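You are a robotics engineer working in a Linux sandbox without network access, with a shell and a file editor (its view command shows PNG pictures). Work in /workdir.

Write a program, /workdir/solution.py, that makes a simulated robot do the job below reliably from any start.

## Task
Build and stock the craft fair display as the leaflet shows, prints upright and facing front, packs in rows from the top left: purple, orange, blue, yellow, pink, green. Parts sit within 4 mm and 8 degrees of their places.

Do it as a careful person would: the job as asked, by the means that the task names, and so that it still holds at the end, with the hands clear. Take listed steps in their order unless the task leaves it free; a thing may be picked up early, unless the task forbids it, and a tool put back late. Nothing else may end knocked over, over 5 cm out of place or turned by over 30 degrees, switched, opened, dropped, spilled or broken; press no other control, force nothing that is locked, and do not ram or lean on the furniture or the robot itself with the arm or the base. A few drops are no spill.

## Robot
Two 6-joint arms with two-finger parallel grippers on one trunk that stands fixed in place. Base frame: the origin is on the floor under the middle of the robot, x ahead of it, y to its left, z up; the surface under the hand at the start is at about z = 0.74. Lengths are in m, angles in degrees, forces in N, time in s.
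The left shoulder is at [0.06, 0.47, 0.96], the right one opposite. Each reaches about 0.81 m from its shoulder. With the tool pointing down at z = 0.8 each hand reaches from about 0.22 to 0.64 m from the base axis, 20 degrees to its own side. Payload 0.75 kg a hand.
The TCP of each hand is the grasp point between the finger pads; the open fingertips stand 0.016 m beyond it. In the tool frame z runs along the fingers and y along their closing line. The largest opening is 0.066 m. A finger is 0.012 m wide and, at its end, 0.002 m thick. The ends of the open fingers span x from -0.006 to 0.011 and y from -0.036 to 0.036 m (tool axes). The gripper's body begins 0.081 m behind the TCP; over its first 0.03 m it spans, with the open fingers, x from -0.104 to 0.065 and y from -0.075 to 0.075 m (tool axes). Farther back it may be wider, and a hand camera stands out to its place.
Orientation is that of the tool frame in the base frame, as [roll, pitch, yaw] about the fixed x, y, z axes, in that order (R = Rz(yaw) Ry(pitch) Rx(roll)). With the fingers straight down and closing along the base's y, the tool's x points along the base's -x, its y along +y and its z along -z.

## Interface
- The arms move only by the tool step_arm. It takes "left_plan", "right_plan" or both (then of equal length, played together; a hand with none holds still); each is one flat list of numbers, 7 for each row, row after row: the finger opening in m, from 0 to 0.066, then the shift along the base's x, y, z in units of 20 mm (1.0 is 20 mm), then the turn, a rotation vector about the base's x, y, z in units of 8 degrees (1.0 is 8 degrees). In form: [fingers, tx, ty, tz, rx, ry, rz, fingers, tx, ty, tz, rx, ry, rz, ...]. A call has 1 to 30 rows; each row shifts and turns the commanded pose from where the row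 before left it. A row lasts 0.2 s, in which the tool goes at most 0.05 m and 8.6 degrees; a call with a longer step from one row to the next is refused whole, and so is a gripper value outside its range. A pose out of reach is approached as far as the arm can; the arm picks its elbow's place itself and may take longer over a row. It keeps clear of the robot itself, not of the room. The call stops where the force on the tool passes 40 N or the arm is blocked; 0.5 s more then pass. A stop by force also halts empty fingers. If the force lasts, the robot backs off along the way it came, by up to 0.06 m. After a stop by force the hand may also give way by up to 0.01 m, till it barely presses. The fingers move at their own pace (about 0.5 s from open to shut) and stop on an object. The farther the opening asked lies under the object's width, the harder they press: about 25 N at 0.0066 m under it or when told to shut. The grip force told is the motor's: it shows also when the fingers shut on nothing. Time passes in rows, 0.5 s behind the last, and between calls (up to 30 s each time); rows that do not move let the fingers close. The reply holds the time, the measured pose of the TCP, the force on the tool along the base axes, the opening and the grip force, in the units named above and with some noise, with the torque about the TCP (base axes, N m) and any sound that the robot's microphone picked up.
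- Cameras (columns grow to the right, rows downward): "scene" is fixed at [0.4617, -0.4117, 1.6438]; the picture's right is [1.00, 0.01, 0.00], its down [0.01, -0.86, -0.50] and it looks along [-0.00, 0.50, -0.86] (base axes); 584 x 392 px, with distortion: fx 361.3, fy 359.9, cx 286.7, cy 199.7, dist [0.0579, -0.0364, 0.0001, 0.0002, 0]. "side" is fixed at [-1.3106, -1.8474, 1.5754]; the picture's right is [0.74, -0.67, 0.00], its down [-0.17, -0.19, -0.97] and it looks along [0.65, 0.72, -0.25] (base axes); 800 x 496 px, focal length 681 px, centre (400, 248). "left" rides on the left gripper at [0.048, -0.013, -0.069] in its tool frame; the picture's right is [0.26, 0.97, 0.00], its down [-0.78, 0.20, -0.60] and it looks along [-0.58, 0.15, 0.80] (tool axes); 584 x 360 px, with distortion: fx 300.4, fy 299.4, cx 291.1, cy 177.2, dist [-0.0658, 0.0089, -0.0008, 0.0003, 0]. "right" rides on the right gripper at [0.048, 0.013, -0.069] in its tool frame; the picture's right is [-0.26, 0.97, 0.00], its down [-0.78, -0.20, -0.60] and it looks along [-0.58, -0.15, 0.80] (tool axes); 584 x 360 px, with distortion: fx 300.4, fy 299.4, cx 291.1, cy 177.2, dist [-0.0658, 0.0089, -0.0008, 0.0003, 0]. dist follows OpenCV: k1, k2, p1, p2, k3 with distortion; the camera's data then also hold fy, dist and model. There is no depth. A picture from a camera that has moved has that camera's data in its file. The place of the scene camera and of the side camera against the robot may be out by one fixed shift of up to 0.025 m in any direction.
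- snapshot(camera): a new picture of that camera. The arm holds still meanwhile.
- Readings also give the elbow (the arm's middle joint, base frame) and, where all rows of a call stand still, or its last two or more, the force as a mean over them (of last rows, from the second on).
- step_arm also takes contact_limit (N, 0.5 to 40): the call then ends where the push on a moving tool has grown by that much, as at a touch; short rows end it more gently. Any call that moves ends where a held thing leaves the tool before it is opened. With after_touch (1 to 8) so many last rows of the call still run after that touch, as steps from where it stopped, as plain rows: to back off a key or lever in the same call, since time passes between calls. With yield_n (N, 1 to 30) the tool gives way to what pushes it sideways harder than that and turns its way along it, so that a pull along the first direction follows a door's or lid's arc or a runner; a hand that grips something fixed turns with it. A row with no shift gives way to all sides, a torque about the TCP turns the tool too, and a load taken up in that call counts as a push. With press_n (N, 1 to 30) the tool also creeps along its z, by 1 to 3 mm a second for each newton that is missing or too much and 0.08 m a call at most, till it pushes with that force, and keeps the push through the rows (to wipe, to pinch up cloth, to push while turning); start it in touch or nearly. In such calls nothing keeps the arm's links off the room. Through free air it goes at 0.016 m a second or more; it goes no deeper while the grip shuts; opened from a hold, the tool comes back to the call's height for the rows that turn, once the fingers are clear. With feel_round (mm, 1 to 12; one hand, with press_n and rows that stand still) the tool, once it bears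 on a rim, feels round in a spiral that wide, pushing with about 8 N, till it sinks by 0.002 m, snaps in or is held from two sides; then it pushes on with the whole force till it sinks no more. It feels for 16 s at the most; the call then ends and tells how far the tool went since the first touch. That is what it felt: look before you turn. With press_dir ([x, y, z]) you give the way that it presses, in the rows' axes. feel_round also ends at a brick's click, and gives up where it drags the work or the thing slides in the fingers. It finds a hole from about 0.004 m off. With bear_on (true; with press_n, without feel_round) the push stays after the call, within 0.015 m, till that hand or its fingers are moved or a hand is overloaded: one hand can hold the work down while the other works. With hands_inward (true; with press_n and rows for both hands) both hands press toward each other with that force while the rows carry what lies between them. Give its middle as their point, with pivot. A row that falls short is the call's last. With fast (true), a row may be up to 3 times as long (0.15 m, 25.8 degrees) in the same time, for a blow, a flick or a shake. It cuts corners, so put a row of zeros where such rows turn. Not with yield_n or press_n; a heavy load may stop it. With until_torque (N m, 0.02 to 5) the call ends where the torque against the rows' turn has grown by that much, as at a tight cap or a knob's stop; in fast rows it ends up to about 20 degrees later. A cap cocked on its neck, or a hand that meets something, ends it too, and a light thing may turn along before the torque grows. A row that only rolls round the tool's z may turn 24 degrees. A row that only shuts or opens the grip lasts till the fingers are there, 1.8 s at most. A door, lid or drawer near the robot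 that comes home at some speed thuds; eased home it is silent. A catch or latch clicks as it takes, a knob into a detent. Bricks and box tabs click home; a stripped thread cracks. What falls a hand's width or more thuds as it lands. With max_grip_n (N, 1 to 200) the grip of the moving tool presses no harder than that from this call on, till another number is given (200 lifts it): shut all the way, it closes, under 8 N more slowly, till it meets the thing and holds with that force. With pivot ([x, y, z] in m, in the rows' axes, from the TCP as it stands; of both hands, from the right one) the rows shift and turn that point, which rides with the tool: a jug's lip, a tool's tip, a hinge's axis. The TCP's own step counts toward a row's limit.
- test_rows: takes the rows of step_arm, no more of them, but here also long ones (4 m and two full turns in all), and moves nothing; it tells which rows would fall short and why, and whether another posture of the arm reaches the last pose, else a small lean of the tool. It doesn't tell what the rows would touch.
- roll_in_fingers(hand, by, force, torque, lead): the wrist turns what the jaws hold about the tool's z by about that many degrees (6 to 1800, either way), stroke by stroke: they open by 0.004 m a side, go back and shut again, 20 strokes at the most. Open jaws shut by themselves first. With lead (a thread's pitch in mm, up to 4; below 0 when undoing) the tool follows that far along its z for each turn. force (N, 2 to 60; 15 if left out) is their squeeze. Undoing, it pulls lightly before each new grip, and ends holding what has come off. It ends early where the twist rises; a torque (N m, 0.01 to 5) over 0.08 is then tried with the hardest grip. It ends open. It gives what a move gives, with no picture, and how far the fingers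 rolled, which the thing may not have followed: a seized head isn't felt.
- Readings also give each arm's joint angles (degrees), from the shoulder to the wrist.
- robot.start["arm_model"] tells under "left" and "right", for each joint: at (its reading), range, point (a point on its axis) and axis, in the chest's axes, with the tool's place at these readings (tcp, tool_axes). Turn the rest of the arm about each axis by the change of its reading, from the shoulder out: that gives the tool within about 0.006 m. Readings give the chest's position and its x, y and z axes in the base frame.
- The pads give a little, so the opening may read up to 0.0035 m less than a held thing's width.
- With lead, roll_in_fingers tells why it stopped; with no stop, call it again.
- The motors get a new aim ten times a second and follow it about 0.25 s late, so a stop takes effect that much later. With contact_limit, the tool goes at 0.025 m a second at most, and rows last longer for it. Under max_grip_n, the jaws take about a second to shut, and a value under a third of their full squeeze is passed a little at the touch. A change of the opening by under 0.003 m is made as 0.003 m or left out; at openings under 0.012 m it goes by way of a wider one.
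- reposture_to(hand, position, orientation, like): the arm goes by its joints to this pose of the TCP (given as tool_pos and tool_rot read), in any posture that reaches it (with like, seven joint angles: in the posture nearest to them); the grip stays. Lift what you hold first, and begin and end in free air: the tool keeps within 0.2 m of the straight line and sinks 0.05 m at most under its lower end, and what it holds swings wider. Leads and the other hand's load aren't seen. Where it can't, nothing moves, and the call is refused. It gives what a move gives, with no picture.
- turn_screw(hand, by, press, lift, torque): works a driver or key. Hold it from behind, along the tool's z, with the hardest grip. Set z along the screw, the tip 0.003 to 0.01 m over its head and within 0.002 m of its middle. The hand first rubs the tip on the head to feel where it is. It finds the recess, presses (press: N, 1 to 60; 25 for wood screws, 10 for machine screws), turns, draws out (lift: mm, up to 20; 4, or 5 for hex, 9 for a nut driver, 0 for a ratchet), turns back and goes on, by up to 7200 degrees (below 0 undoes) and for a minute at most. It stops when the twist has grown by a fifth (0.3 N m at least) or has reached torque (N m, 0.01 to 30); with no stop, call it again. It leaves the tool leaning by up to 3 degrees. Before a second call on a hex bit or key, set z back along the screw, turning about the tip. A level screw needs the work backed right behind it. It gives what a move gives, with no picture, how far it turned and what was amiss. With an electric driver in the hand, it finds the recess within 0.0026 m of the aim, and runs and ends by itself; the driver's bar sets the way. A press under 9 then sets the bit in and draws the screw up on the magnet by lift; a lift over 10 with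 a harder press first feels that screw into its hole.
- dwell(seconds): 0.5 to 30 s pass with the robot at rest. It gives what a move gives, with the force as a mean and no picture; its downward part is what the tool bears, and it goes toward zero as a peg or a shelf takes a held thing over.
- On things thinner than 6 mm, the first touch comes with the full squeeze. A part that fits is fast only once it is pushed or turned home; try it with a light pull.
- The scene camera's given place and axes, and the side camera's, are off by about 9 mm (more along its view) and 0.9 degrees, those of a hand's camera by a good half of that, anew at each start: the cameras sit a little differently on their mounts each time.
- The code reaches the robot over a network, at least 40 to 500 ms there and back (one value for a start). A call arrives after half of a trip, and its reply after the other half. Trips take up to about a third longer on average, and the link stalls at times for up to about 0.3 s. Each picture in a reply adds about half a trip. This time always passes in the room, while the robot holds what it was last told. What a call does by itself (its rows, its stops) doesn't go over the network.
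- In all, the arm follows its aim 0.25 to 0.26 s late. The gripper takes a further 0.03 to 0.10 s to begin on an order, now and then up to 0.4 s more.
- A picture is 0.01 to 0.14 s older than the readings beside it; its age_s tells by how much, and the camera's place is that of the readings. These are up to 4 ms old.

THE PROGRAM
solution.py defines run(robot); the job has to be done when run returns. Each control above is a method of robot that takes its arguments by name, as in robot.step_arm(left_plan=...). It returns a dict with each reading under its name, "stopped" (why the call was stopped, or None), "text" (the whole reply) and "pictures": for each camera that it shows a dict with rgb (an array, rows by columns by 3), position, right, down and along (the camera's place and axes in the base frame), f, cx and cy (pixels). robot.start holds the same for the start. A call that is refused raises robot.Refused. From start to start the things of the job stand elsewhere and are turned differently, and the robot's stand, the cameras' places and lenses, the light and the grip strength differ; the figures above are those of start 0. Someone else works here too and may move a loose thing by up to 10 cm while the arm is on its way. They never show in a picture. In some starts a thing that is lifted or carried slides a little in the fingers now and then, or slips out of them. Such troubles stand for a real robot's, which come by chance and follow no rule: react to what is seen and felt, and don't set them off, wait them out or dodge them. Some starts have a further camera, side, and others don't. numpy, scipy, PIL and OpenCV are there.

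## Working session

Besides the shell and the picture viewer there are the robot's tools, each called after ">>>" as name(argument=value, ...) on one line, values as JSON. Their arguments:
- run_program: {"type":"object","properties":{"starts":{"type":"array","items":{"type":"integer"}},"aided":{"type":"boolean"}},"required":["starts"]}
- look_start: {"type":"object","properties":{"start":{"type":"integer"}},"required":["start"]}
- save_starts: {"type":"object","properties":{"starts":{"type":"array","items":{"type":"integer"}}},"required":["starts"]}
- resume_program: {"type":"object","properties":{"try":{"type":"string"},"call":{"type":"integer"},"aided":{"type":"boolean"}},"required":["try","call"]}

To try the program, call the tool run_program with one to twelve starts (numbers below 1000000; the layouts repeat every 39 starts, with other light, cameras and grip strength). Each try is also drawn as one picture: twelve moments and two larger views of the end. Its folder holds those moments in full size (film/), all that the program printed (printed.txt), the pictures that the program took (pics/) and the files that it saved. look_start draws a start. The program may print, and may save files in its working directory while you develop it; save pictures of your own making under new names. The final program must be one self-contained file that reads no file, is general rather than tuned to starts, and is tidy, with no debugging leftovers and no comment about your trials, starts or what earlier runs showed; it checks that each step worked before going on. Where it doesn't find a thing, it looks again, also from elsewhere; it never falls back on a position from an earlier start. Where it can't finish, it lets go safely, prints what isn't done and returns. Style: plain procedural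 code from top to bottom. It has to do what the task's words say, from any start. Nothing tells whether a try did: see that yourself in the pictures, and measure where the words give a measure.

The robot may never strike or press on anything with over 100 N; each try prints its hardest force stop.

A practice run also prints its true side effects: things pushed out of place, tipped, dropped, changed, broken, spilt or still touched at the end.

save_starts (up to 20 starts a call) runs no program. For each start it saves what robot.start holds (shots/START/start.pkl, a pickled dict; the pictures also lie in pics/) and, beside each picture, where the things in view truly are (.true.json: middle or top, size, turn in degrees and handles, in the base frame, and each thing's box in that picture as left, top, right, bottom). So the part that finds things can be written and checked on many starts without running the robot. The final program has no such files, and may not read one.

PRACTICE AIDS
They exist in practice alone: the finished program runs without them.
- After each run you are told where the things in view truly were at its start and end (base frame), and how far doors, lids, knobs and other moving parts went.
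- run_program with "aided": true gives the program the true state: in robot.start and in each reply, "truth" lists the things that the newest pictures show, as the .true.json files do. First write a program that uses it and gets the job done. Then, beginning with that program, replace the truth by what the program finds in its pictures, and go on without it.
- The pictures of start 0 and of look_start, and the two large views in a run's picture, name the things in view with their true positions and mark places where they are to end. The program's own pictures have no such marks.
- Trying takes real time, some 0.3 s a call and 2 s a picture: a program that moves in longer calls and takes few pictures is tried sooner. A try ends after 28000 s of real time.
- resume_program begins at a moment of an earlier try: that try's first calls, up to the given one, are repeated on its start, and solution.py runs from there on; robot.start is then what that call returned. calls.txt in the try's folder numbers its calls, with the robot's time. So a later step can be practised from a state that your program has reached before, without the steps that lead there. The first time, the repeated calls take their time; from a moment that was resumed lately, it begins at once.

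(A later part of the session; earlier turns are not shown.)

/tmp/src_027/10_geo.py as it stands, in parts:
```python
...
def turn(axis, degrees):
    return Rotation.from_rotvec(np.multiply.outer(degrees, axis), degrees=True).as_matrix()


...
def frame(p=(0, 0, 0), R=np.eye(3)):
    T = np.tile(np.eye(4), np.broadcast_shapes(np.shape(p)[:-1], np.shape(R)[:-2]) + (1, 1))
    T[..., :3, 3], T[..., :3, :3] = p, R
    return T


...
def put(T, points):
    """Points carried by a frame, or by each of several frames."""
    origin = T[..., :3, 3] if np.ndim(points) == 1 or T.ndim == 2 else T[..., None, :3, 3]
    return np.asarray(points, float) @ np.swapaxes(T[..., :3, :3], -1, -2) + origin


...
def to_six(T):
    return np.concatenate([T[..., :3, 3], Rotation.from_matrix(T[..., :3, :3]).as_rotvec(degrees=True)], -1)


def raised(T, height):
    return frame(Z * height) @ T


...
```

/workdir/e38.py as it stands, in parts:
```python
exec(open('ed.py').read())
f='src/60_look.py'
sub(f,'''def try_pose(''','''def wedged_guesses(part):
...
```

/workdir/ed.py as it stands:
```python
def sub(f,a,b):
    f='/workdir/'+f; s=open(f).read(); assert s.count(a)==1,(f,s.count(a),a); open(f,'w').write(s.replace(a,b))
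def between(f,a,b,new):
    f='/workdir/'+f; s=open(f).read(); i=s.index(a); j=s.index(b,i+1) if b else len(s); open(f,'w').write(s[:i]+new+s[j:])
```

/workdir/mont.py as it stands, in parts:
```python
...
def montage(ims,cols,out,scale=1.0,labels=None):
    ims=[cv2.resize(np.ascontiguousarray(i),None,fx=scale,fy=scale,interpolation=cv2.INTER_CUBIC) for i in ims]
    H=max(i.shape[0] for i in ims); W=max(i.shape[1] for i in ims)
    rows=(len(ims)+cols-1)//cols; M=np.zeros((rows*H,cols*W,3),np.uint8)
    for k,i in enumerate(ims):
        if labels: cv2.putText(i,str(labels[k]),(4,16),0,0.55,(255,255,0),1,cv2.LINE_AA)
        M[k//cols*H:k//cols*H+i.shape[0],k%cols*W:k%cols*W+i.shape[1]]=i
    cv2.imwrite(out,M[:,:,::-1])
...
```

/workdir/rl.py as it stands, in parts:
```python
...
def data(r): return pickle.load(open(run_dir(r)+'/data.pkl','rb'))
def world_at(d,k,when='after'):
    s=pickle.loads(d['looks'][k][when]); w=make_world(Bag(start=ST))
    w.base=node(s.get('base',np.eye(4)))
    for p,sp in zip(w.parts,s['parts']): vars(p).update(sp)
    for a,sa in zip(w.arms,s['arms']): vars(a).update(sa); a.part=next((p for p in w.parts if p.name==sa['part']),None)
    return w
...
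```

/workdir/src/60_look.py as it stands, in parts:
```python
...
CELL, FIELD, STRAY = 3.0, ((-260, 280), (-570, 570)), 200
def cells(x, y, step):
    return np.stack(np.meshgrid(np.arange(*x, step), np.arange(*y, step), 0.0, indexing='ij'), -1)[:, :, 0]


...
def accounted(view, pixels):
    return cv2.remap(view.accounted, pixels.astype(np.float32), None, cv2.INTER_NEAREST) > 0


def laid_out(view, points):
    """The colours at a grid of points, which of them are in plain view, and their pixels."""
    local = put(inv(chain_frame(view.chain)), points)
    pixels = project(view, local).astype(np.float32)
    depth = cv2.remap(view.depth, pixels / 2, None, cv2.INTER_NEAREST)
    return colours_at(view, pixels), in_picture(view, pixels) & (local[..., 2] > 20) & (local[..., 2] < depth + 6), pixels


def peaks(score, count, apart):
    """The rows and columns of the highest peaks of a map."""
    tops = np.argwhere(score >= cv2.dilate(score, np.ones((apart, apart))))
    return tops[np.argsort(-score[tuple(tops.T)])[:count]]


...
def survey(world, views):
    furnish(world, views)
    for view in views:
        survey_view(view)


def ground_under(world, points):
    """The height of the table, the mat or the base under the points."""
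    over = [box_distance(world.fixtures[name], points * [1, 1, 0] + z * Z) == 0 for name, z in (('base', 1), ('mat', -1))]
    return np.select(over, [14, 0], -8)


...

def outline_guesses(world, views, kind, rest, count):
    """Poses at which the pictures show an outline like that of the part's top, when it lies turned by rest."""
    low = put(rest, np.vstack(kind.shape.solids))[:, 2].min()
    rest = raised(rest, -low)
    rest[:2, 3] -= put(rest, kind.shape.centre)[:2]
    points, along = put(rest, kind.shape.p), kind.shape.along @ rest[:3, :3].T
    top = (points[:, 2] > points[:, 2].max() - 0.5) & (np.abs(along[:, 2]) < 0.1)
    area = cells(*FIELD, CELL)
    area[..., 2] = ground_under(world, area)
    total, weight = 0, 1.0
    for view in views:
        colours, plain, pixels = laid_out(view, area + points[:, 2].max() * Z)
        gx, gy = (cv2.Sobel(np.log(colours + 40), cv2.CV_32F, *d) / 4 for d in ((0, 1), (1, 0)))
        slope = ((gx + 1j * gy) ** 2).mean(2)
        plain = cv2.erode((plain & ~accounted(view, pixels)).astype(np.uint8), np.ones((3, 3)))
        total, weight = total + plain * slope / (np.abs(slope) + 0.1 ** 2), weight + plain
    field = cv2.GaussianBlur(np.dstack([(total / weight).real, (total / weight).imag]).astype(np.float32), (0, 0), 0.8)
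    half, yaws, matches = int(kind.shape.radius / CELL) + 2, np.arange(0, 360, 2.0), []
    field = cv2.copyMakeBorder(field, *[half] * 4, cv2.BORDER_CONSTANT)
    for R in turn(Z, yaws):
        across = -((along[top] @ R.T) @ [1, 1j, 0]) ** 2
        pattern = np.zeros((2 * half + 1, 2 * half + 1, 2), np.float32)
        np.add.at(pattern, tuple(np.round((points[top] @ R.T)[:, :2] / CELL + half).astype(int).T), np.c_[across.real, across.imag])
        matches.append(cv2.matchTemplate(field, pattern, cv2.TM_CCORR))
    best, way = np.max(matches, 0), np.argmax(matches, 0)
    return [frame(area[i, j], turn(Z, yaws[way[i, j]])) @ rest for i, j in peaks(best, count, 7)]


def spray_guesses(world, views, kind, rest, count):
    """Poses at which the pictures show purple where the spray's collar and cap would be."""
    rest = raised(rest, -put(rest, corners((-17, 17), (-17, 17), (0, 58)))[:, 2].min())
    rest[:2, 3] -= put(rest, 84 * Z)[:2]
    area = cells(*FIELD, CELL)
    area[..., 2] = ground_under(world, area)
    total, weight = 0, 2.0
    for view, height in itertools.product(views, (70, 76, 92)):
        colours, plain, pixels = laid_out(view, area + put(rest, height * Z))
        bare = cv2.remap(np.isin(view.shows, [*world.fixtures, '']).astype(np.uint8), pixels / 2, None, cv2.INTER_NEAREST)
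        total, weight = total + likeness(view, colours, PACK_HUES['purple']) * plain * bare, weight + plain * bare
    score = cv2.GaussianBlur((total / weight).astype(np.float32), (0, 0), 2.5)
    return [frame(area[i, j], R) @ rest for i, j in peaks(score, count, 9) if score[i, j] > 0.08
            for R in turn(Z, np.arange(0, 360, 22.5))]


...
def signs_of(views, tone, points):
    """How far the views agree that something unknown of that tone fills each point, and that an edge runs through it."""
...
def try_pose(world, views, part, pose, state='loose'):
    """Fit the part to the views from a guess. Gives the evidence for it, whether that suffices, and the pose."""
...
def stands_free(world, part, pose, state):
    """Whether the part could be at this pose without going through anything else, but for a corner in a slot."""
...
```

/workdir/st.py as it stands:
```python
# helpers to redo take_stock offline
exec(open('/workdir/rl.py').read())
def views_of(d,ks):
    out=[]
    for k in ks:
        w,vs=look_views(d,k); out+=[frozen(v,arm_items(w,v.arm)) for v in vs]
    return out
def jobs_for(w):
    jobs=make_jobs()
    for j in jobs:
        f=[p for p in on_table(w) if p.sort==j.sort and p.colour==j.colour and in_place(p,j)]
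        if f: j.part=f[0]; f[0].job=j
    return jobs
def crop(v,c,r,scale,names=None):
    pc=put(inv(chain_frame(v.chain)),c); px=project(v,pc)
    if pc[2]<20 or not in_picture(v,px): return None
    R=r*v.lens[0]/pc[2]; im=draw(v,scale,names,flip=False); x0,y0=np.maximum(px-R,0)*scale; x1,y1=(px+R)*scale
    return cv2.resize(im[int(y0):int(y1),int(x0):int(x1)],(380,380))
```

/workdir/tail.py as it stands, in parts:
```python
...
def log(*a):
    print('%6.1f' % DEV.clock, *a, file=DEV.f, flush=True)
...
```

```bash
cd /workdir && cat > g7.py <<'EOF'
exec(open('st.py').read())
d=data('029_start117')
n=len(d['looks'])
views=views_of(d,range(n)); w=world_at(d,n-1); jobs=jobs_for(w)
p=next(p for p in w.parts if p.state=='missing'); survey(w,views)
for nn in (8,10,12,14):
    print(nn,[ (round(r[0],1),r[1],to_six(r[2]).round(1)) for r in [try_pose(w,views[:nn],p,frame((112,250,0)))]])
survey(w,views)
area = cells(*FIELD, CELL); area[..., 2] = ground_under(w, area)
ims=[];total,weight=0,1.0
for k,view in enumerate(views):
    colours, plain, pixels = laid_out(view, area + 22 * Z)
    gx, gy = (cv2.Sobel(np.log(colours + 40), cv2.CV_32F, *d) / 4 for d in ((0, 1), (1, 0)))
    slope = ((gx + 1j * gy) ** 2).mean(2)
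    pl = cv2.erode((plain & ~accounted(view, pixels)).astype(np.uint8), np.ones((3, 3)))
    total, weight = total + pl * slope / (np.abs(slope) + 0.1 ** 2), weight + pl
    if k%2==0:
        im=colours.copy(); im[pl==0]=im[pl==0]*0.5+[80,0,0]
        ims.append(cv2.resize(im[90:160,200:340].clip(0,255).astype(np.uint8),None,fx=4,fy=4,interpolation=cv2.INTER_NEAREST))
f=np.abs(total/weight)
ims.append(cv2.resize(np.dstack([f*255]*3)[90:160,200:340].astype(np.uint8),None,fx=4,fy=4,interpolation=cv2.INTER_NEAREST))
ims.append(cv2.resize(np.dstack([f*255]*3).astype(np.uint8),(560,280)))
montage(ims,3,'/workdir/v/m.png',1,[str(k) for k in range(len(ims))])
EOF
OMP_NUM_THREADS=1 python g7.py; grep -n "def room_shapes" -A12 src/30_kit.py; grep -n "def fixture_shapes" -A32 src/30_kit.py
```

```text
8 [(np.float64(74.6), np.True_, array([112.1, 250. ,   0.2,   0.2,  -0.3,  -0.1]))]
10 [(np.float64(126.8), np.True_, array([112.1, 250. ,   0.3,   0.2,  -0.2,  -0.1]))]
12 [(np.float64(176.8), np.True_, array([112.1, 250. ,   0.2,   0.2,  -0.1,  -0.1]))]
14 [(np.float64(207.4), np.True_, array([112.2, 250. ,   0.2,   0.2,  -0.3,  -0.1]))]
84:def room_shapes():
85-    """What stands round the mat and must not be touched: the wall, the chest, the basket, the leaflet and the shirts."""
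86-    slope = [(x, y, z) for y in (-600, 600) for x, z in [(238, -8), (238, 40), (385, 280), (385, 900), (600, 900), (600, -8)]]
87-    solids = [corners((-900, 600), (592, 700), (-100, 900)), corners((20, 600), (-1500, -570), (-700, 165)),
88-              corners((220, 430), (320, 570), (-8, 115)), np.array(slope, float)]
89-    return [make_shape([solid], [], LIGHT) for solid in solids]
90-
91-
92-def side_shape():
93-    outline = [(-70, 11), (-45, 11), (-45, 0), (45, 0), (45, 11), (71, 11), (71, 161), (64.5, 161), (62.5, 159),
94-               (62.5, 137), (57.5, 137), (57.5, 159), (55.5, 161), (49.2, 161)]
95-    pieces = [[(-45, 0), (45, 0), (45, 11), (-45, 11)], [(-70, 11), (71, 11), (71, 23), (-70, 23)],
96-              [(38.6, 71), (71, 71), (71, 137), (45.9, 137), (38.6, 85)],
68:def fixture_shapes():
69-    """What stands fast on the table, by name."""
70-    slots = [e for y in SIDE_SLOTS for e in slot_edges((-45.5, 45.5), around(y, 3.5), 14, 1.5)]
71-    slots += slot_edges(around(TAG_SLOT[0], 2), around(TAG_SLOT[1], 23.5), 14, 1.5)
72-    slots += slot_edges(around(POCKET[0], 18.2), around(POCKET[1], 18.2), 14, 1.5)
73-    mat = [(-190, 130), (-435, 435), (-8, -0.4)]
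74-    shapes = {'table': make_shape([corners((-236, 500), (-565, 573), (-40, -8))], [], LIGHT),
75-              'mat': make_shape([corners(*mat)], [e for e in box_edges(*mat) if min(e[2], e[5]) > -4], DARK),
76-              'base': block((-76, 76), (-170, 170), (0, 14), WOODEN, slots)}
77-    holders = [(p, 72, 14, 13.8) for p in RACKS] + [(p, 11, 37, 13.8) for p in PACK_HOLDERS]
78-    holders += [(SIGN_HOLDER, 11, 117, 15.7), (TAG_HOLDER, 10.5, 29.5, 13.8)]
79-    for k, (p, x, y, top) in enumerate(holders):
80-        shapes[f'holder {k}'] = block(around(p[0], x), around(p[1], y), (0, top), WOODEN)
81-    return shapes
82-
83-
84-def room_shapes():
85-    """What stands round the mat and must not be touched: the wall, the chest, the basket, the leaflet and the shirts."""
86-    slope = [(x, y, z) for y in (-600, 600) for x, z in [(238, -8), (238, 40), (385, 280), (385, 900), (600, 900), (600, -8)]]
87-    solids = [corners((-900, 600), (592, 700), (-100, 900)), corners((20, 600), (-1500, -570), (-700, 165)),
88-              corners((220, 430), (320, 570), (-8, 115)), np.array(slope, float)]
89-    return [make_shape([solid], [], LIGHT) for solid in solids]
90-
91-
92-def side_shape():
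93-    outline = [(-70, 11), (-45, 11), (-45, 0), (45, 0), (45, 11), (71, 11), (71, 161), (64.5, 161), (62.5, 159),
94-               (62.5, 137), (57.5, 137), (57.5, 159), (55.5, 161), (49.2, 161)]
95-    pieces = [[(-45, 0), (45, 0), (45, 11), (-45, 11)], [(-70, 11), (71, 11), (71, 23), (-70, 23)],
96-              [(38.6, 71), (71, 71), (71, 137), (45.9, 137), (38.6, 85)],
97-              [(45.9, 137), (57.5, 137), (57.5, 161), (49.2, 161)], [(62.5, 137), (71, 137), (71, 161), (62.5, 161)]]
98-    for k, (x, z) in reversed(list(enumerate(STEPS))):
99-        z, front = z - 3, x - 24 if k else -70
100-        lip = [(x - 10.6, z), (x - 10.6, z + 8), (x - 12.6, z + 10), (front, z + 10)]
```

View /workdir/v/m.png

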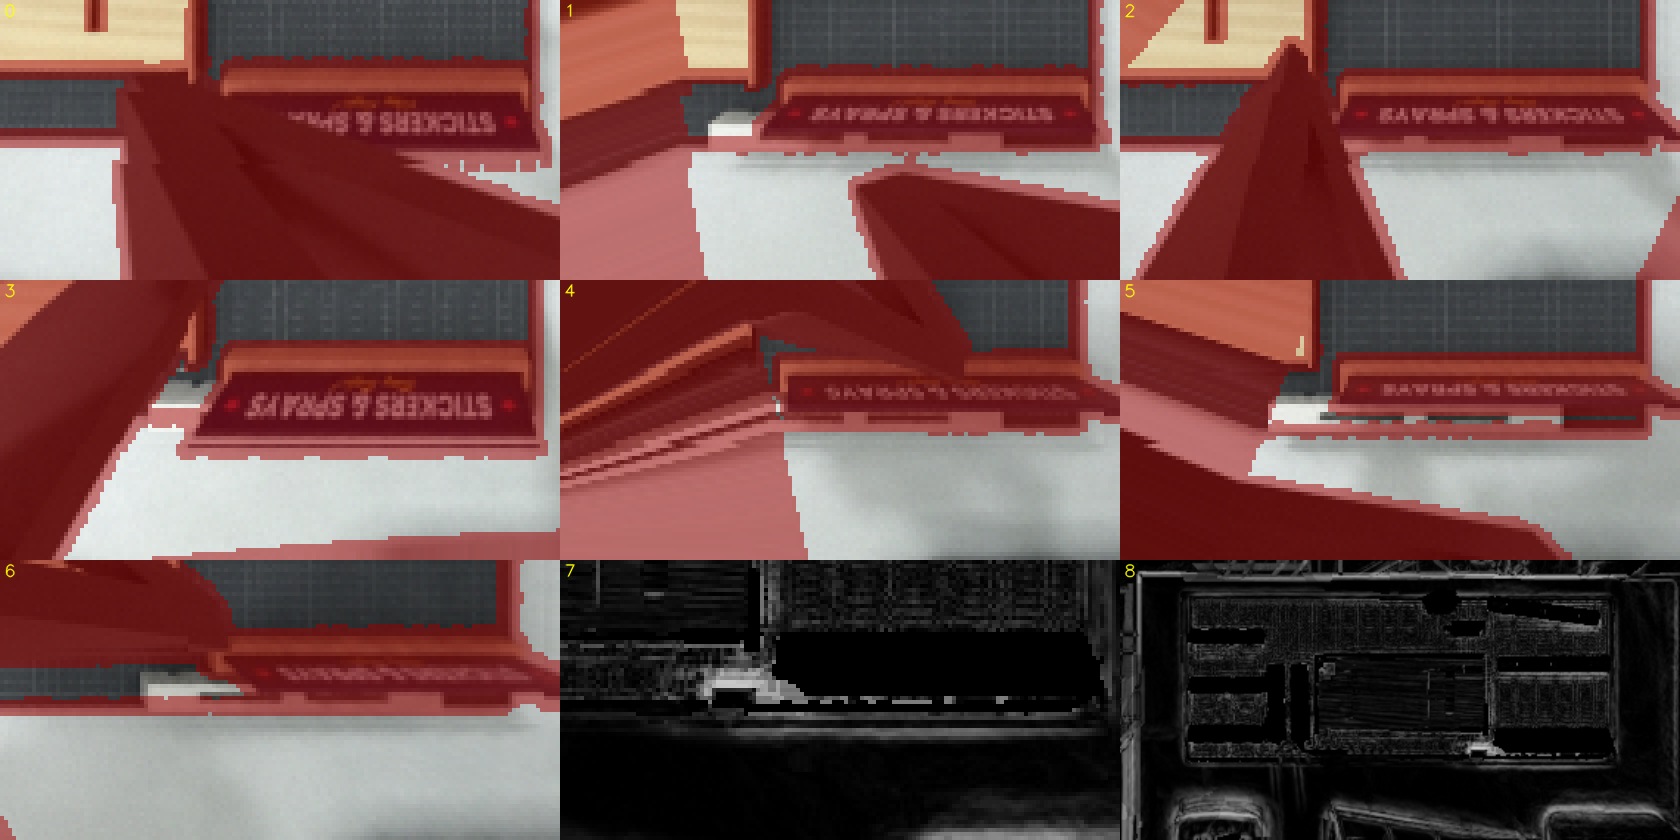

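```bash
cd /workdir && cp -r src /tmp/src_029 && python - <<'EOF'
exec(open('ed.py').read())
sub('src/60_look.py','''    return [frame(area[i, j], turn(Z, yaws[way[i, j]])) @ rest for i, j in peaks(best, count, 7)]
''','''    on_mat = area[..., 2] >= 0
    return [frame(area[i, j], turn(Z, yaws[way[i, j]])) @ rest for zone in (on_mat, ~on_mat) for i, j in peaks(best * zone, count, 7)]
''')
EOF
cat > g6.py <<'EOF'
exec(open('st.py').read())
import time
d=data('029_start117')
for n in (8,10,12,14):
    views=views_of(d,range(n)); w=world_at(d,13); jobs=jobs_for(w)
    p=next(p for p in w.parts if p.state=='missing'); survey(w,views)
    print(n)
    for rest in p.kind.rests[0]:
        for pose in outline_guesses(w,views,p.kind,rest,6)[:6]:
            t=time.time(); r=try_pose(w,views,p,pose)
            print(to_six(pose).round(0), stands_free(w,p,raised(pose,13),'loose'), round(r[0],1), r[1], to_six(r[2]).round(0), round(time.time()-t,2))
EOF
OMP_NUM_THREADS=1 python g6.py
```

```text
8
[-35. 312.   0.   0.   0.   0.] True -125.8 False [-46. 312.  -0.  -0.  -0.  -0.] 0.24
[-188. -312.    0.    0.    0.    0.] True -118.8 False [-199. -312.  -22.   -0.   -2.    0.] 0.29
[-35. 345.   0.   0.   0.   0.] True -144.0 False [-44. 343.   0.  -1.  -8.  -0.] 0.15
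[-188. -255.    0.    0.    0.    0.] True -126.1 False [-199. -255.  -22.   -0.   -3.    0.] 0.14
[-188. -174.    0.    0.    0.    0.] True -113.6 False [-199. -174.  -22.   -0.   -2.    0.] 0.15
[-188. -216.    0.    0.    0.    0.] True -118.9 False [-199. -216.  -22.   -0.   -4.    0.] 0.14
[-64. 327.  10.   0.  90.   0.] False 0.9 False [-71. 320.  11.  -0.  89.  -1.] 0.12
[-64. 306.  10.   0.  90.   0.] False 6.9 False [-71. 312.  11.  -0.  89.  -0.] 0.12
[-44. 418.  10. -69.  69.  69.] False -43.1 False [-41. 411.  -2. -31.  33.  86.] 0.16
[ -18.  312.   10. -127.    0.  127.] True -2.2 False [  -8.  315.   -5.  142.   -0. -111.] 0.11
[-68. 418.  10. -69.  69.  69.] False -53.1 False [-71. 410.   1. -86.  86.  56.] 0.13
[  1. 418.  10. -69.  69.  69.] False -40.6 False [ -0. 410.   1. -86.  86.  57.] 0.14
[-35. 312.  22.   0. 180.   0.] True -50.4 False [ -40.  312.   19.   -0. -164.    0.] 0.14
[-188. -312.   22.    0.  180.    0.] True -136.9 False [-191. -314.   21.    0.  177.   -2.] 0.14
[-188. -255.   22.    0.  180.    0.] True -159.7 False [-191. -255.   21.    0. -177.    0.] 0.11
[-188. -219.   22.    0.  180.    0.] True -141.8 False [-190. -219.   24.   -0. -158.    0.] 0.13
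[-50. 324.  22.   0. 180.   0.] False -2.2 False [-59. 320.  21.   0. 178.  -0.] 0.11
[-188. -171.   22.    0.  180.    0.] True -125.6 False [-190. -171.   24.    0. -158.    0.] 0.13
10
[-35. 315.   0.   0.   0.   0.] True -186.6 False [-43. 312.   1.  -0. -10.  -0.] 0.19
[-35. 345.   0.   0.   0.   0.] True -172.2 False [-38. 346.  -1.  -1. -25.   0.] 0.2
[-188. -312.    0.    0.    0.    0.] True -145.9 False [-199. -313.  -22.   -0.   -1.    0.] 0.17
[-188. -255.    0.    0.    0.    0.] True -133.6 False [-199. -255.  -22.   -0.   -3.    0.] 0.16
[-188. -174.    0.    0.    0.    0.] True -113.6 False [-199. -174.  -22.   -0.   -2.    0.] 0.17
[-188. -216.    0.    0.    0.    0.] True -118.9 False [-199. -216.  -22.   -0.   -4.    0.] 0.17
[-64. 315.  10.   0.  90.   0.] False 19.9 True [-71. 313.  11.  -0.  91.   0.] 0.15
[-64. 327.  10.   0.  90.   0.] False -10.2 False [-71. 320.  10.   0.  89.   0.] 0.14
[ -18.  312.   10. -127.    0.  127.] True 19.4 False [  -8.  316.   -7.  138.   -0. -115.] 0.17
[-174. -312.   10. -127.    0.  127.] True -48.0 False [-165. -323.   -1.  151.   -0.  -97.] 0.16
[-120.  295.   10. -123.    9.  123.] True -125.1 False [-130.  300.   11. -120.    8.  127.] 0.17
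[-163.  299.   10.    6.   90.   -6.] False -8.4 False [-172.  299.    7.    7.  105.   -5.] 0.14
[-35. 312.  22.   0. 180.   0.] True -64.4 False [ -40.  312.   19.   -0. -165.    1.] 0.16
[-188. -312.   22.    0.  180.    0.] True -160.0 False [-191. -314.   22.   -0. -176.    1.] 0.13
[-50. 318.  22.   0. 180.   0.] False -7.8 False [-60. 319.  22.   0. 179.  -1.] 0.1
[-188. -252.   22.    0.  180.    0.] True -139.4 False [-191. -252.   21.    0. -177.    0.] 0.1
[-188. -219.   22.    0.  180.    0.] True -141.8 False [-190. -219.   24.   -0. -158.    0.] 0.12
[-188. -171.   22.    0.  180.    0.] True -125.6 False [-190. -171.   24.    0. -158.    0.] 0.13
12
[-35. 312.   0.   0.   0.   0.] True -182.4 False [-38. 311.  -1.  -1. -26.   0.] 0.23
[-35. 345.   0.   0.   0.   0.] True -183.2 False [-38. 346.   1.   0. -26.  -0.] 0.23
[124. 249.   0.   0.   0. 172.] True 176.7 True [112. 250.  -0.  -1.   0. 180.] 0.2
[121. 216.   0.   0.   0. 170.] True 70.8 True [113. 215.  -1.  -3.   2. 179.] 0.22
[-131.  315.    0.    0.    0.  174.] True -192.4 False [-137.  311.   -2.  -37.    2.  172.] 0.2
[ 85. 117.   0.   0.   0. 172.] True -118.8 False [ 84. 117.  -2.  -0.  -1. 169.] 0.18
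[116. 267.  10.   0.  90.   0.] True -44.9 False [113. 267.  10.   1. 109.   0.] 0.14
[116. 249.  10.   0.  90.   0.] True -38.0 False [112. 251.  11.   1. 109.   1.] 0.17
[-64. 315.  10.   0.  90.   0.] False 9.3 False [-71. 312.  10.   0.  90.   0.] 0.18
[ -18.  312.   10. -127.    0.  127.] True -5.6 False [  -8.  316.   -7.  136.   -0. -117.] 0.18
[104. 176.  10.   8.  90.  -8.] True 20.5 False [101. 176.  10.  -1.  91.  -3.] 0.18
[101. 161.  10.   8.  90.  -8.] True -90.5 False [ 99. 160.  13.   6.  98.  -7.] 0.2
[-35. 312.  22.   0. 180.   0.] True -83.8 False [ -40.  312.   19.   -0. -165.    1.] 0.2
[ 121.  216.   22. -179.   16.    0.] True -69.6 False [119. 215.  20. 178. -10.   4.] 0.17
[-50. 315.  22.   0. 180.   0.] False 0.0 False [-60. 312.  22.   0. 180.  -1.] 0.13
[ 121.  249.   22. -180.    9.    0.] True 91.5 True [112. 250.  22. 180.  -0.   1.] 0.12
[ 115.  183.   22. -179.   16.    0.] True 21.2 False [112. 181.  21. 177.  -3.   2.] 0.13
[130. 267.  22.   0. 180.   0.] True -48.1 False [ 125.  267.   19.   -0. -166.   -1.] 0.17
14
[-35. 312.   0.   0.   0.   0.] True -211.9 False [-38. 311.  -1.  -1. -26.   0.] 0.24
[124. 249.   0.   0.   0. 172.] True 210.3 True [112. 250.  -0.  -1.   0. 180.] 0.23
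[-35. 345.   0.   0.   0.   0.] True -211.9 False [-38. 345.   1.  -0. -26.  -0.] 0.24
[118. 213.   0.   0.   0. 170.] True 82.6 True [113. 213.  -1.  -2.   2. 179.] 0.22
[ 88. 135.   0.   0.   0. 170.] True -139.0 False [ 88. 134.  -1.  -3.   1. 170.] 0.22
[-131.  315.    0.    0.    0.  174.] True -200.0 False [-135.  312.   -5.  -16.    1.  175.] 0.25
[116. 267.  10.   0.  90.   0.] True -54.0 False [113. 266.  10.   1. 107.   1.] 0.21
[-64. 300.  10.   0.  90.   0.] False -2.0 False [-71. 299.  10.   0.  90.   0.] 0.2
[-64. 315.  10.   0.  90.   0.] False 16.2 False [-71. 313.  10.   0.  92.   0.] 0.2
[ -18.  312.   10. -127.    0.  127.] True -3.1 False [  -8.  316.   -7.  137.   -0. -117.] 0.2
[104. 176.  10.   8.  90.  -8.] True -100.4 False [103. 178.  11.   5. 100.  -5.] 0.22
[101. 161.  10.   8.  90.  -8.] True -114.8 False [101. 162.  12.   6.  99.  -6.] 0.22
[ 121.  246.   22. -180.    9.    0.] True 105.4 True [ 112.  250.   22. -180.    0.   -1.] 0.18
[-35. 312.  22.   0. 180.   0.] True -101.9 False [ -40.  312.   19.   -0. -164.    1.] 0.21
[ 121.  216.   22. -179.   16.    0.] True -83.6 False [119. 215.  20. 178. -10.   4.] 0.2
[ 115.  186.   22. -179.   16.    0.] True -106.0 False [115. 184.  21. 179. -10.   9.] 0.23
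[ 106.  129.   22. -180.   13.    0.] True -29.2 False [ 111.  131.   20. -180.    3.    2.] 0.21
[-50. 318.  22.   0. 180.   0.] False -11.9 False [-60. 319.  22.   0. 179.  -1.] 0.19
```

```bash
cd /workdir && grep -n "MIXED\b.*=\|LIGHT.*=" src/*.py | head -3; sed -n 100,230p src/30_kit.py
```

```text
src/20_shape.py:5:DARK, MIXED, LIGHT, WOODEN = -1, 0, 1, 2
src/60_look.py:384:        match, news = tone_match(view, tone), (view.tones != (tone or LIGHT)) & (view.tones != MIXED)
        lip = [(x - 10.6, z), (x - 10.6, z + 8), (x - 12.6, z + 10), (front, z + 10)]
        outline += [(x + 10.6, z + 14), (x + 10.6, z)] + lip
        pieces.append(lip + [(front - 1.7 * (k > 0), z)])
        if k:
            pieces.append([(x - 27.4, z - 24), (71, z - 24), (71, z), (x - 25.7, z), (x - 27.4, z - 10)])
    solids = [np.array([(x, y, z) for x, z in piece for y in (-3, 3)], float) for piece in pieces]
    return make_shape(solids, prism_edges(outline, 1, -3, 3), WOODEN)


def notched_bar(half, height, depth, tone, more=()):
    """A shelf or the sign: it spans both sides, with a notch for each."""
    notch = [(-5.6, 0), (-3.8, 1.8), (-3.8, depth), (3.8, depth), (3.8, 1.8), (5.6, 0)]
    outline = [(-110, 0)] + [(c + y, z) for c in (-85, 85) for y, z in notch] + [(110, 0), (110, height), (-110, height)]
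    solids = [corners((-half, half), (-110, 110), (depth, height))]
    solids += [corners((-half, half), y, (0, depth)) for y in [(-110, -88.8), (-81.2, 81.2), (88.8, 110)]]
    return make_shape(solids, prism_edges(outline, 0, -half, half) + list(more), tone)


def spray_shape():
    """A square bottle with round corners, a collar, a cap, and a ring on its +x side."""
    def square(inset, z, count=24):
        return circle(7.5 - inset, z, count) + 9.3 * np.sign(circle(1, 0, count))

    rings = [[circle(1), square(1.8, 0), square(0, 1.4), square(0, 59.5), square(3, 61)],
             [circle(1, 66), circle(12, 66), circle(12, 79.5), circle(10.6, 79.5)],
             [circle(10.6, 80.5), circle(10.6, 100.8), circle(9.4, 102), circle(1, 102)],
             put(frame((22, 0, 77)) @ spin(1, -np.arange(0, 361, 22.5)), circle(1.05, 0, 8) + 9 * X)]
    edges = [e for row in rings for e in round_edges(row)]
    edges += [edge(a, b, a + b - 132 * Z, a + b - 132 * Z, Z, rule=4, runs_on=9)
              for a, b in zip(circle(12, 66), np.roll(circle(12, 66), 1, 0))]
    solids = [np.vstack(row) for row in [(square(0, 0.5, 8), square(0, 59.5, 8), circle(9, 65, 8)),
                                         (circle(12, 66, 12), circle(12, 79.5, 12)), (circle(10.6, 79.5, 12), circle(10.6, 101.5, 12))]]
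    shape = make_shape(solids, edges, MIXED)
    shape.bulk = make_shape(solids + [corners((11, 32.2), (-1.5, 1.5), (66.5, 87.5))], [], MIXED)
    return shape


def grid(x, y, z):
    return corners(*(np.atleast_1d(v) for v in (x, y, z)))


def make_grips(bulk, pinches, sink=0):
    """pinches: for each way of taking the part, the closing axis, the width, the points and a surcharge.
    With sink, the points lie off its faces, and the fingertips go on by so much, down to what it lies on."""
    frames, widths, costs = [], [], []
    for axis, width, points, surcharge in pinches:
        reference = Z if abs(axis[2]) < 0.5 else X
        ways = turn(axis, np.arange(0, 360, 15.0)) @ reference
        for y in (axis, -axis):
            R = np.stack([np.cross(y, ways), np.broadcast_to(y, ways.shape), ways], -1)
            frames.append((frame(points[:, None], R) @ frame(-PAD)).reshape(-1, 4, 4))
            widths += [width] * len(frames[-1])
            costs += [surcharge] * len(frames[-1])
    frames, widths = np.concatenate(frames), np.array(widths)
    aloof = distance_to(bulk, put(frames, FINGERTIP)) * bool(sink)
    room, costs = np.where(aloof < 4.5, 8.0, 0), np.array(costs) + 4 * (aloof > 3.5)
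    for side, back in itertools.product((-1, 1), (0, 20)):
        close_in(room, make_cloud(palm_skin(side)), drawn_back(frames, back), [(bulk, np.eye(4))])
    for width, back in itertools.product(np.unique(widths), (0, 12, 24)):
        spare = np.where(widths == width, 2.0, -1)
        close_in(spare, hand_shape(1, opening_for(width)).cloud, drawn_back(frames, back), [(bulk, np.eye(4))])
        room[(widths == width) & (spare < 2 - 1.5 * bool(sink))] = 0
    keep = room >= 8
    return Bag(T=frames[keep], width=widths[keep], cost=costs[keep], lean=np.eye(4), sink=sink)


def make_kind(shape, pinches, seat, gates, rests, turns=(0,), lookalikes=np.eye(4)[None], by_rim=(), leans=(), clarity=1):
    """seat: the points that go into its slot; gates: the heights over its place at which it may catch on a rim;
    rests: the ways in which it can lie on the table, in groups, the likelier first; turns: its equal ways round;
    lookalikes: the turns about its middle that leave its outline nearly the same; by_rim: pinches for when it lies flat;
    leans: angles about its length from which the closing fingers roll it straight;
    clarity: how much of its outline shows, beside that of a thing that isn't see-through."""
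    def about_middle(T):
        return frame(shape.centre) @ T @ frame(-shape.centre)

    bulk = getattr(shape, 'bulk', shape)
    grips = make_grips(bulk, pinches)
    shifts = [Bag(**dict(vars(grips), cost=grips.cost + 4, lean=about_middle(spin(1, a)))) for a in leans]
    if by_rim:
        out = np.outer([-1, 1], shape.half == shape.half.min()) * (shape.half.min() + length(FINGERTIP - PAD) + 2)
        shifts.append(make_grips(bulk, [(axis, width, (points[:, None] + out).reshape(-1, 3), surcharge)
                                        for axis, width, points, surcharge in by_rim], 2 * shape.half.min() + 3))
    return Bag(shape=shape, bulk=bulk, cloud=make_cloud(skin(bulk.solids, 6)), seat=np.array(seat, float), gates=gates,
               depth=gates[0], rests=rests, turns=turns, lookalikes=about_middle(lookalikes), grips=grips,
               makeshifts=shifts, clarity=clarity)


def opening_for(width):
    return int(min(width + 12, WIDE_OPEN))


def part_kinds():
    def band(x, y, low, high):
        return print_edges(x, np.array([(-y, low), (-y, high), (y, high), (y, low)]), 0)

    side = side_shape()
    panel = print_edges(-2, circle(7.7, 0, 16) + np.sign(circle(1, 0, 16)) * [15.4, 5, 0] + 30.15 * Y, 3)
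    discs = [e for y in (-19.1, -6.35, 6.35, 19.1) for e in print_edges(-2, circle(4.8, 0, 12) + [y, 9.5, 0], 0.7)]
    faces = grid(np.arange(-62, 70, 12.0), 0, np.r_[19, 30:160:12.0])
    faces = faces[(distance_to(side, faces[:, None] + turn(Y, np.arange(8) * 45.0) @ X * 6.5) < 1e-3).all(1)]
    square_grips = [(axis, 34, grid(0, 0, (14, 26, 38, 50)) + aside * np.cross(axis, Z) - abs(aside) * Z, abs(aside) / 4)
                    for axis in (X, Y) for aside in (-6, 0, 6)]
    round_grips = [(axis, 21, grid(0, 0, 93), 2) for axis in turn(Z, np.arange(0, 180, 15.0)) @ X]
    slots = [e for y in (-40, 40) for e in slot_edges((-2.8, 2.8), around(y, 31), SHELF_HEIGHT, 1.5)]
    span, unslotted, notches = np.r_[-100, -75:76:12.5, 100], (-100, -75, 0, 75, 100), [(0, -85, 0), (0, 85, 0)]
    flat, upright, quarters = [spin(1, 90), spin(1, -90)], [np.eye(4)], [0, 90, 180, 270]
    card_ways = np.vstack([spin(0, quarters), spin(2, 180) @ spin(0, quarters)])
    return {
        'side': make_kind(side, [(Y, 6, faces, 0)], [(-45, 0, 0), (45, 0, 0)], [11], [[spin(0, 90), spin(0, -90)]],
                          by_rim=[(Z, 47, grid(-10, 0, 23.5), 0), (Z, 57, grid(-28, 0, 28.5), 2), (X, 32, grid(54.8, 0, 79), 3),
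                                  (Z, 22, grid(-65, 0, 22), 5), (X, 28, grid(57, 0, 112), 5), (X, 26, grid(58, 0, 131), 7)]),
        'shelf': make_kind(notched_bar(10, SHELF_HEIGHT, NOTCH_DEPTH, LIGHT, slots),
                           [(X, 20, grid(0, span, (11, 15)), 0), (X, 20, grid(0, span[::2], (4, 19)), 3),
                            (Z, 22, grid((-3, 3), unslotted, 11), 1), (Z, 22, grid((-7, 7), unslotted, 11), 3)],
                           notches, [10, NOTCH_DEPTH], [[spin(1, a) for a in (0, 90, 180)]], (0, 180),
                           lookalikes=spin(1, quarters), leans=(-16, 16)),
        'sign': make_kind(notched_bar(2, 64, 12, DARK, band(-2, -84, 34.2, 52.5)), [(X, 4, grid(0, span, (10, 40, 54)), 0)],
                          notches, [36, 12], [flat], lookalikes=card_ways[::4],
                          by_rim=[(Z, 64, grid(0, (-60, -30, 0, 30, 60), 32), 0)]),
        'pack': make_kind(block((-2, 2), (-29.8, 29.8), (0, 62), MIXED, band(-2, 29, 47.7, 60.8) + panel + discs),
                          [(X, 4, grid(0, (-21, -10, 0, 10, 21), (9, 30, 42, 53)), 0),
                           (Y, 60, grid(0, 0, (22, 30, 38, 46, 54)), 1)], [(0, -30, 0), (0, 30, 0)], [PACK_DEPTH], [flat],
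                          lookalikes=card_ways, by_rim=[(Y, 60, grid(0, 0, (16, 31, 46)), 0), (Z, 62, grid(0, (-15, 0, 15), 31), 2)]),
        'tag': make_kind(block((-1.5, 1.5), (-22.5, 22.5), (0, 60), LIGHT, band(-1.5, 21.7, 53.6, 59)),
                         [(X, 3, grid(0, (-13, 0, 13), (9, 30, 40, 51)), 0),
                          (Y, 45, grid(0, 0, (30, 40, 50)), 3)], [(0, -22, 0), (0, 22, 0)], [12], [flat],
                         lookalikes=card_ways[::2], by_rim=[(Y, 45, grid(0, 0, (16, 30, 44)), 0), (Z, 60, grid(0, 0, 30), 2)]),
        'spray': make_kind(spray_shape(), square_grips + round_grips,
                           corners((-14, 14), (-14, 14), (0,)), [10.5], [upright, [spin(1, -90), spin(0, 90), spin(0, -90)]],
                           lookalikes=spin(2, quarters), clarity=0.8),
    }
```

```bash
cd /workdir && python - <<'EOF'
exec(open('ed.py').read())
between('src/60_look.py','def outline_guesses','def spray_guesses','''def outline_guesses(world, views, kind, rest, count):
    """Poses, on the mat and off it, at which the pictures show an outline like that of the part's top,
    and no other tone than its own, when it lies turned by rest."""
    low = put(rest, np.vstack(kind.shape.solids))[:, 2].min()
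    rest = raised(rest, -low)
    rest[:2, 3] -= put(rest, kind.shape.centre)[:2]
    points, along, face = put(rest, kind.shape.p), kind.shape.along @ rest[:3, :3].T, put(rest, kind.cloud.bundles)
    height = points[:, 2].max()
    top, face = (points[:, 2] > height - 0.5) & (np.abs(along[:, 2]) < 0.1), face[face[..., 2] > height - 2]
    area = cells(*FIELD, CELL)
    area[..., 2] = ground_under(world, area)
    total, weight = 0, 1.0
    for view in views:
        colours, plain, pixels = laid_out(view, area + height * Z)
        gx, gy = (cv2.Sobel(np.log(colours + 40), cv2.CV_32F, *d) / 4 for d in ((0, 1), (1, 0)))
        slope = ((gx + 1j * gy) ** 2).mean(2)
        plain = cv2.erode((plain & ~accounted(view, pixels)).astype(np.uint8), np.ones((3, 3)))
        total, weight = total + plain * slope / (np.abs(slope) + 0.1 ** 2), weight + plain
    other_tone = np.minimum(signs_of(views, kind.shape.tone, area + height * Z)[0] + 0.5, 0)
    field = np.dstack([(total / weight).real, (total / weight).imag, other_tone]).astype(np.float32)
    half, yaws, matches = int(kind.shape.radius / CELL) + 2, np.arange(0, 360, 2.0), []
    field = cv2.copyMakeBorder(cv2.GaussianBlur(field, (0, 0), 0.8), *[half] * 4, cv2.BORDER_CONSTANT)
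    for R in turn(Z, yaws):
        across = -((along[top] @ R.T) @ [1, 1j, 0]) ** 2
        pattern = np.zeros((2 * half + 1, 2 * half + 1, 3), np.float32)
        for spots, marks in ((points[top], np.c_[across.real, across.imag, 0 * across.real]), (face, Z * top.sum() / (4 * len(face)))):
            np.add.at(pattern, tuple(np.round((spots @ R.T)[:, :2] / CELL + half).astype(int).T), marks)
        matches.append(cv2.matchTemplate(field, pattern, cv2.TM_CCORR))
    best, way, on_mat = np.max(matches, 0), np.argmax(matches, 0), area[..., 2] >= 0
    return [frame(area[i, j], turn(Z, yaws[way[i, j]])) @ rest for zone in (on_mat, ~on_mat) for i, j in peaks(best * zone, count, 7)]


''')
EOF
sed -n '/^def outline_guesses/,/^def tone_match/p' src/60_look.py | tail -22; OMP_NUM_THREADS=1 python g6.py | awk '/^[0-9]/{n=0;print;next} n++<6'
```

```text
        matches.append(cv2.matchTemplate(field, pattern, cv2.TM_CCORR))
    best, way, on_mat = np.max(matches, 0), np.argmax(matches, 0), area[..., 2] >= 0
    return [frame(area[i, j], turn(Z, yaws[way[i, j]])) @ rest for zone in (on_mat, ~on_mat) for i, j in peaks(best * zone, count, 7)]


def spray_guesses(world, views, kind, rest, count):
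    """Poses at which the pictures show purple where the spray's collar and cap would be."""
    rest = raised(rest, -put(rest, corners((-17, 17), (-17, 17), (0, 58)))[:, 2].min())
    rest[:2, 3] -= put(rest, 84 * Z)[:2]
    area = cells(*FIELD, CELL)
    area[..., 2] = ground_under(world, area)
    total, weight = 0, 2.0
    for view, height in itertools.product(views, (70, 76, 92)):
        colours, plain, pixels = laid_out(view, area + put(rest, height * Z))
        bare = cv2.remap(np.isin(view.shows, [*world.fixtures, '']).astype(np.uint8), pixels / 2, None, cv2.INTER_NEAREST)
        total, weight = total + likeness(view, colours, PACK_HUES['purple']) * plain * bare, weight + plain * bare
    score = cv2.GaussianBlur((total / weight).astype(np.float32), (0, 0), 2.5)
    return [frame(area[i, j], R) @ rest for i, j in peaks(score, count, 9) if score[i, j] > 0.08
            for R in turn(Z, np.arange(0, 360, 22.5))]


def tone_match(view, tone):
8
[130. 273.   0.   0.   0.   0.] True 29.0 True [125. 273.  -4.  -0. -28.  -0.] 0.12
[130. 312.   0.   0.   0. 180.] True -68.2 False [124. 312.  -5.  15.  -1. 179.] 0.12
[-188. -312.    0.    0.    0.  180.] True -120.3 False [-199. -312.  -22.    3.   -1. -180.] 0.14
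[-188. -207.    0.    0.    0.  180.] True -156.6 False [-189. -208.    1.    6.    3. -180.] 0.14
[-188. -219.    0.    0.    0.  180.] True -120.3 False [-199. -219.  -22.    3.   -0. -180.] 0.14
[-188. -171.    0.    0.    0.  180.] True -118.9 False [-199. -171.  -22.    3.   -0. -180.] 0.15
10
[130. 249.   0.   0.   0.   0.] True 119.3 True [113. 250.  -0.   0.  -2.  -0.] 0.11
[-188. -312.    0.    0.    0.  180.] True -146.1 False [-199. -312.  -22.    2.   -1. -180.] 0.11
[130. 171.   0.   0.   0.   0.] True 26.3 False [114. 170.  -2.   0.  -4.  -0.] 0.13
[-188. -207.    0.    0.    0.  180.] True -156.6 False [-189. -208.    1.    6.    3. -180.] 0.15
[-188. -219.    0.    0.    0.  180.] True -120.3 False [-199. -219.  -22.    3.   -0. -180.] 0.14
[-188. -171.    0.    0.    0.  180.] True -118.9 False [-199. -171.  -22.    3.   -0. -180.] 0.13
12
[124. 249.   0.   0.   0.  -8.] True 174.0 True [112. 250.  -0.  -0.  -1.  -0.] 0.23
[121. 219.   0.   0.   0. -10.] True -101.6 False [113. 219.  -3.  -3. -25. -10.] 0.22
[-188. -312.    0.    0.    0.  180.] True -285.5 False [-200. -313.   -1.    4.   -0. -180.] 0.22
[-188. -171.    0.    0.    0.  180.] True -223.7 False [-198. -171.    5.  -31.   -0. -177.] 0.2
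[-188. -150.    0.    0.    0.  180.] True -195.9 False [-200. -148.   -2.    4.   -0. -180.] 0.21
[-188. -198.    0.    0.    0.  180.] True -221.9 False [-200. -196.   -1.    4.   -0. -180.] 0.16
14
[124. 249.   0.   0.   0.  -8.] True 210.8 True [112. 250.  -0.  -0.  -1.  -0.] 0.23
[112. 135.   0.   0.   0.   8.] True -32.5 False [112. 134.  -3.   3.   1.   1.] 0.22
[-188. -111.    0.    0.    0.  180.] True -127.7 False [-200. -110.  -22.   -1.    0.  180.] 0.22
[-188. -150.    0.    0.    0.  180.] True -199.9 False [-200. -146.    2.    5.   -6. -180.] 0.21
[-188. -135.    0.    0.    0.  180.] True -142.0 False [-200. -134.  -21.    2.   -1. -180.] 0.22
[-188.  -57.    0.    0.    0.  178.] True -92.3 False [-198.  -56.  -23.   -7.   -2.  180.] 0.13
```

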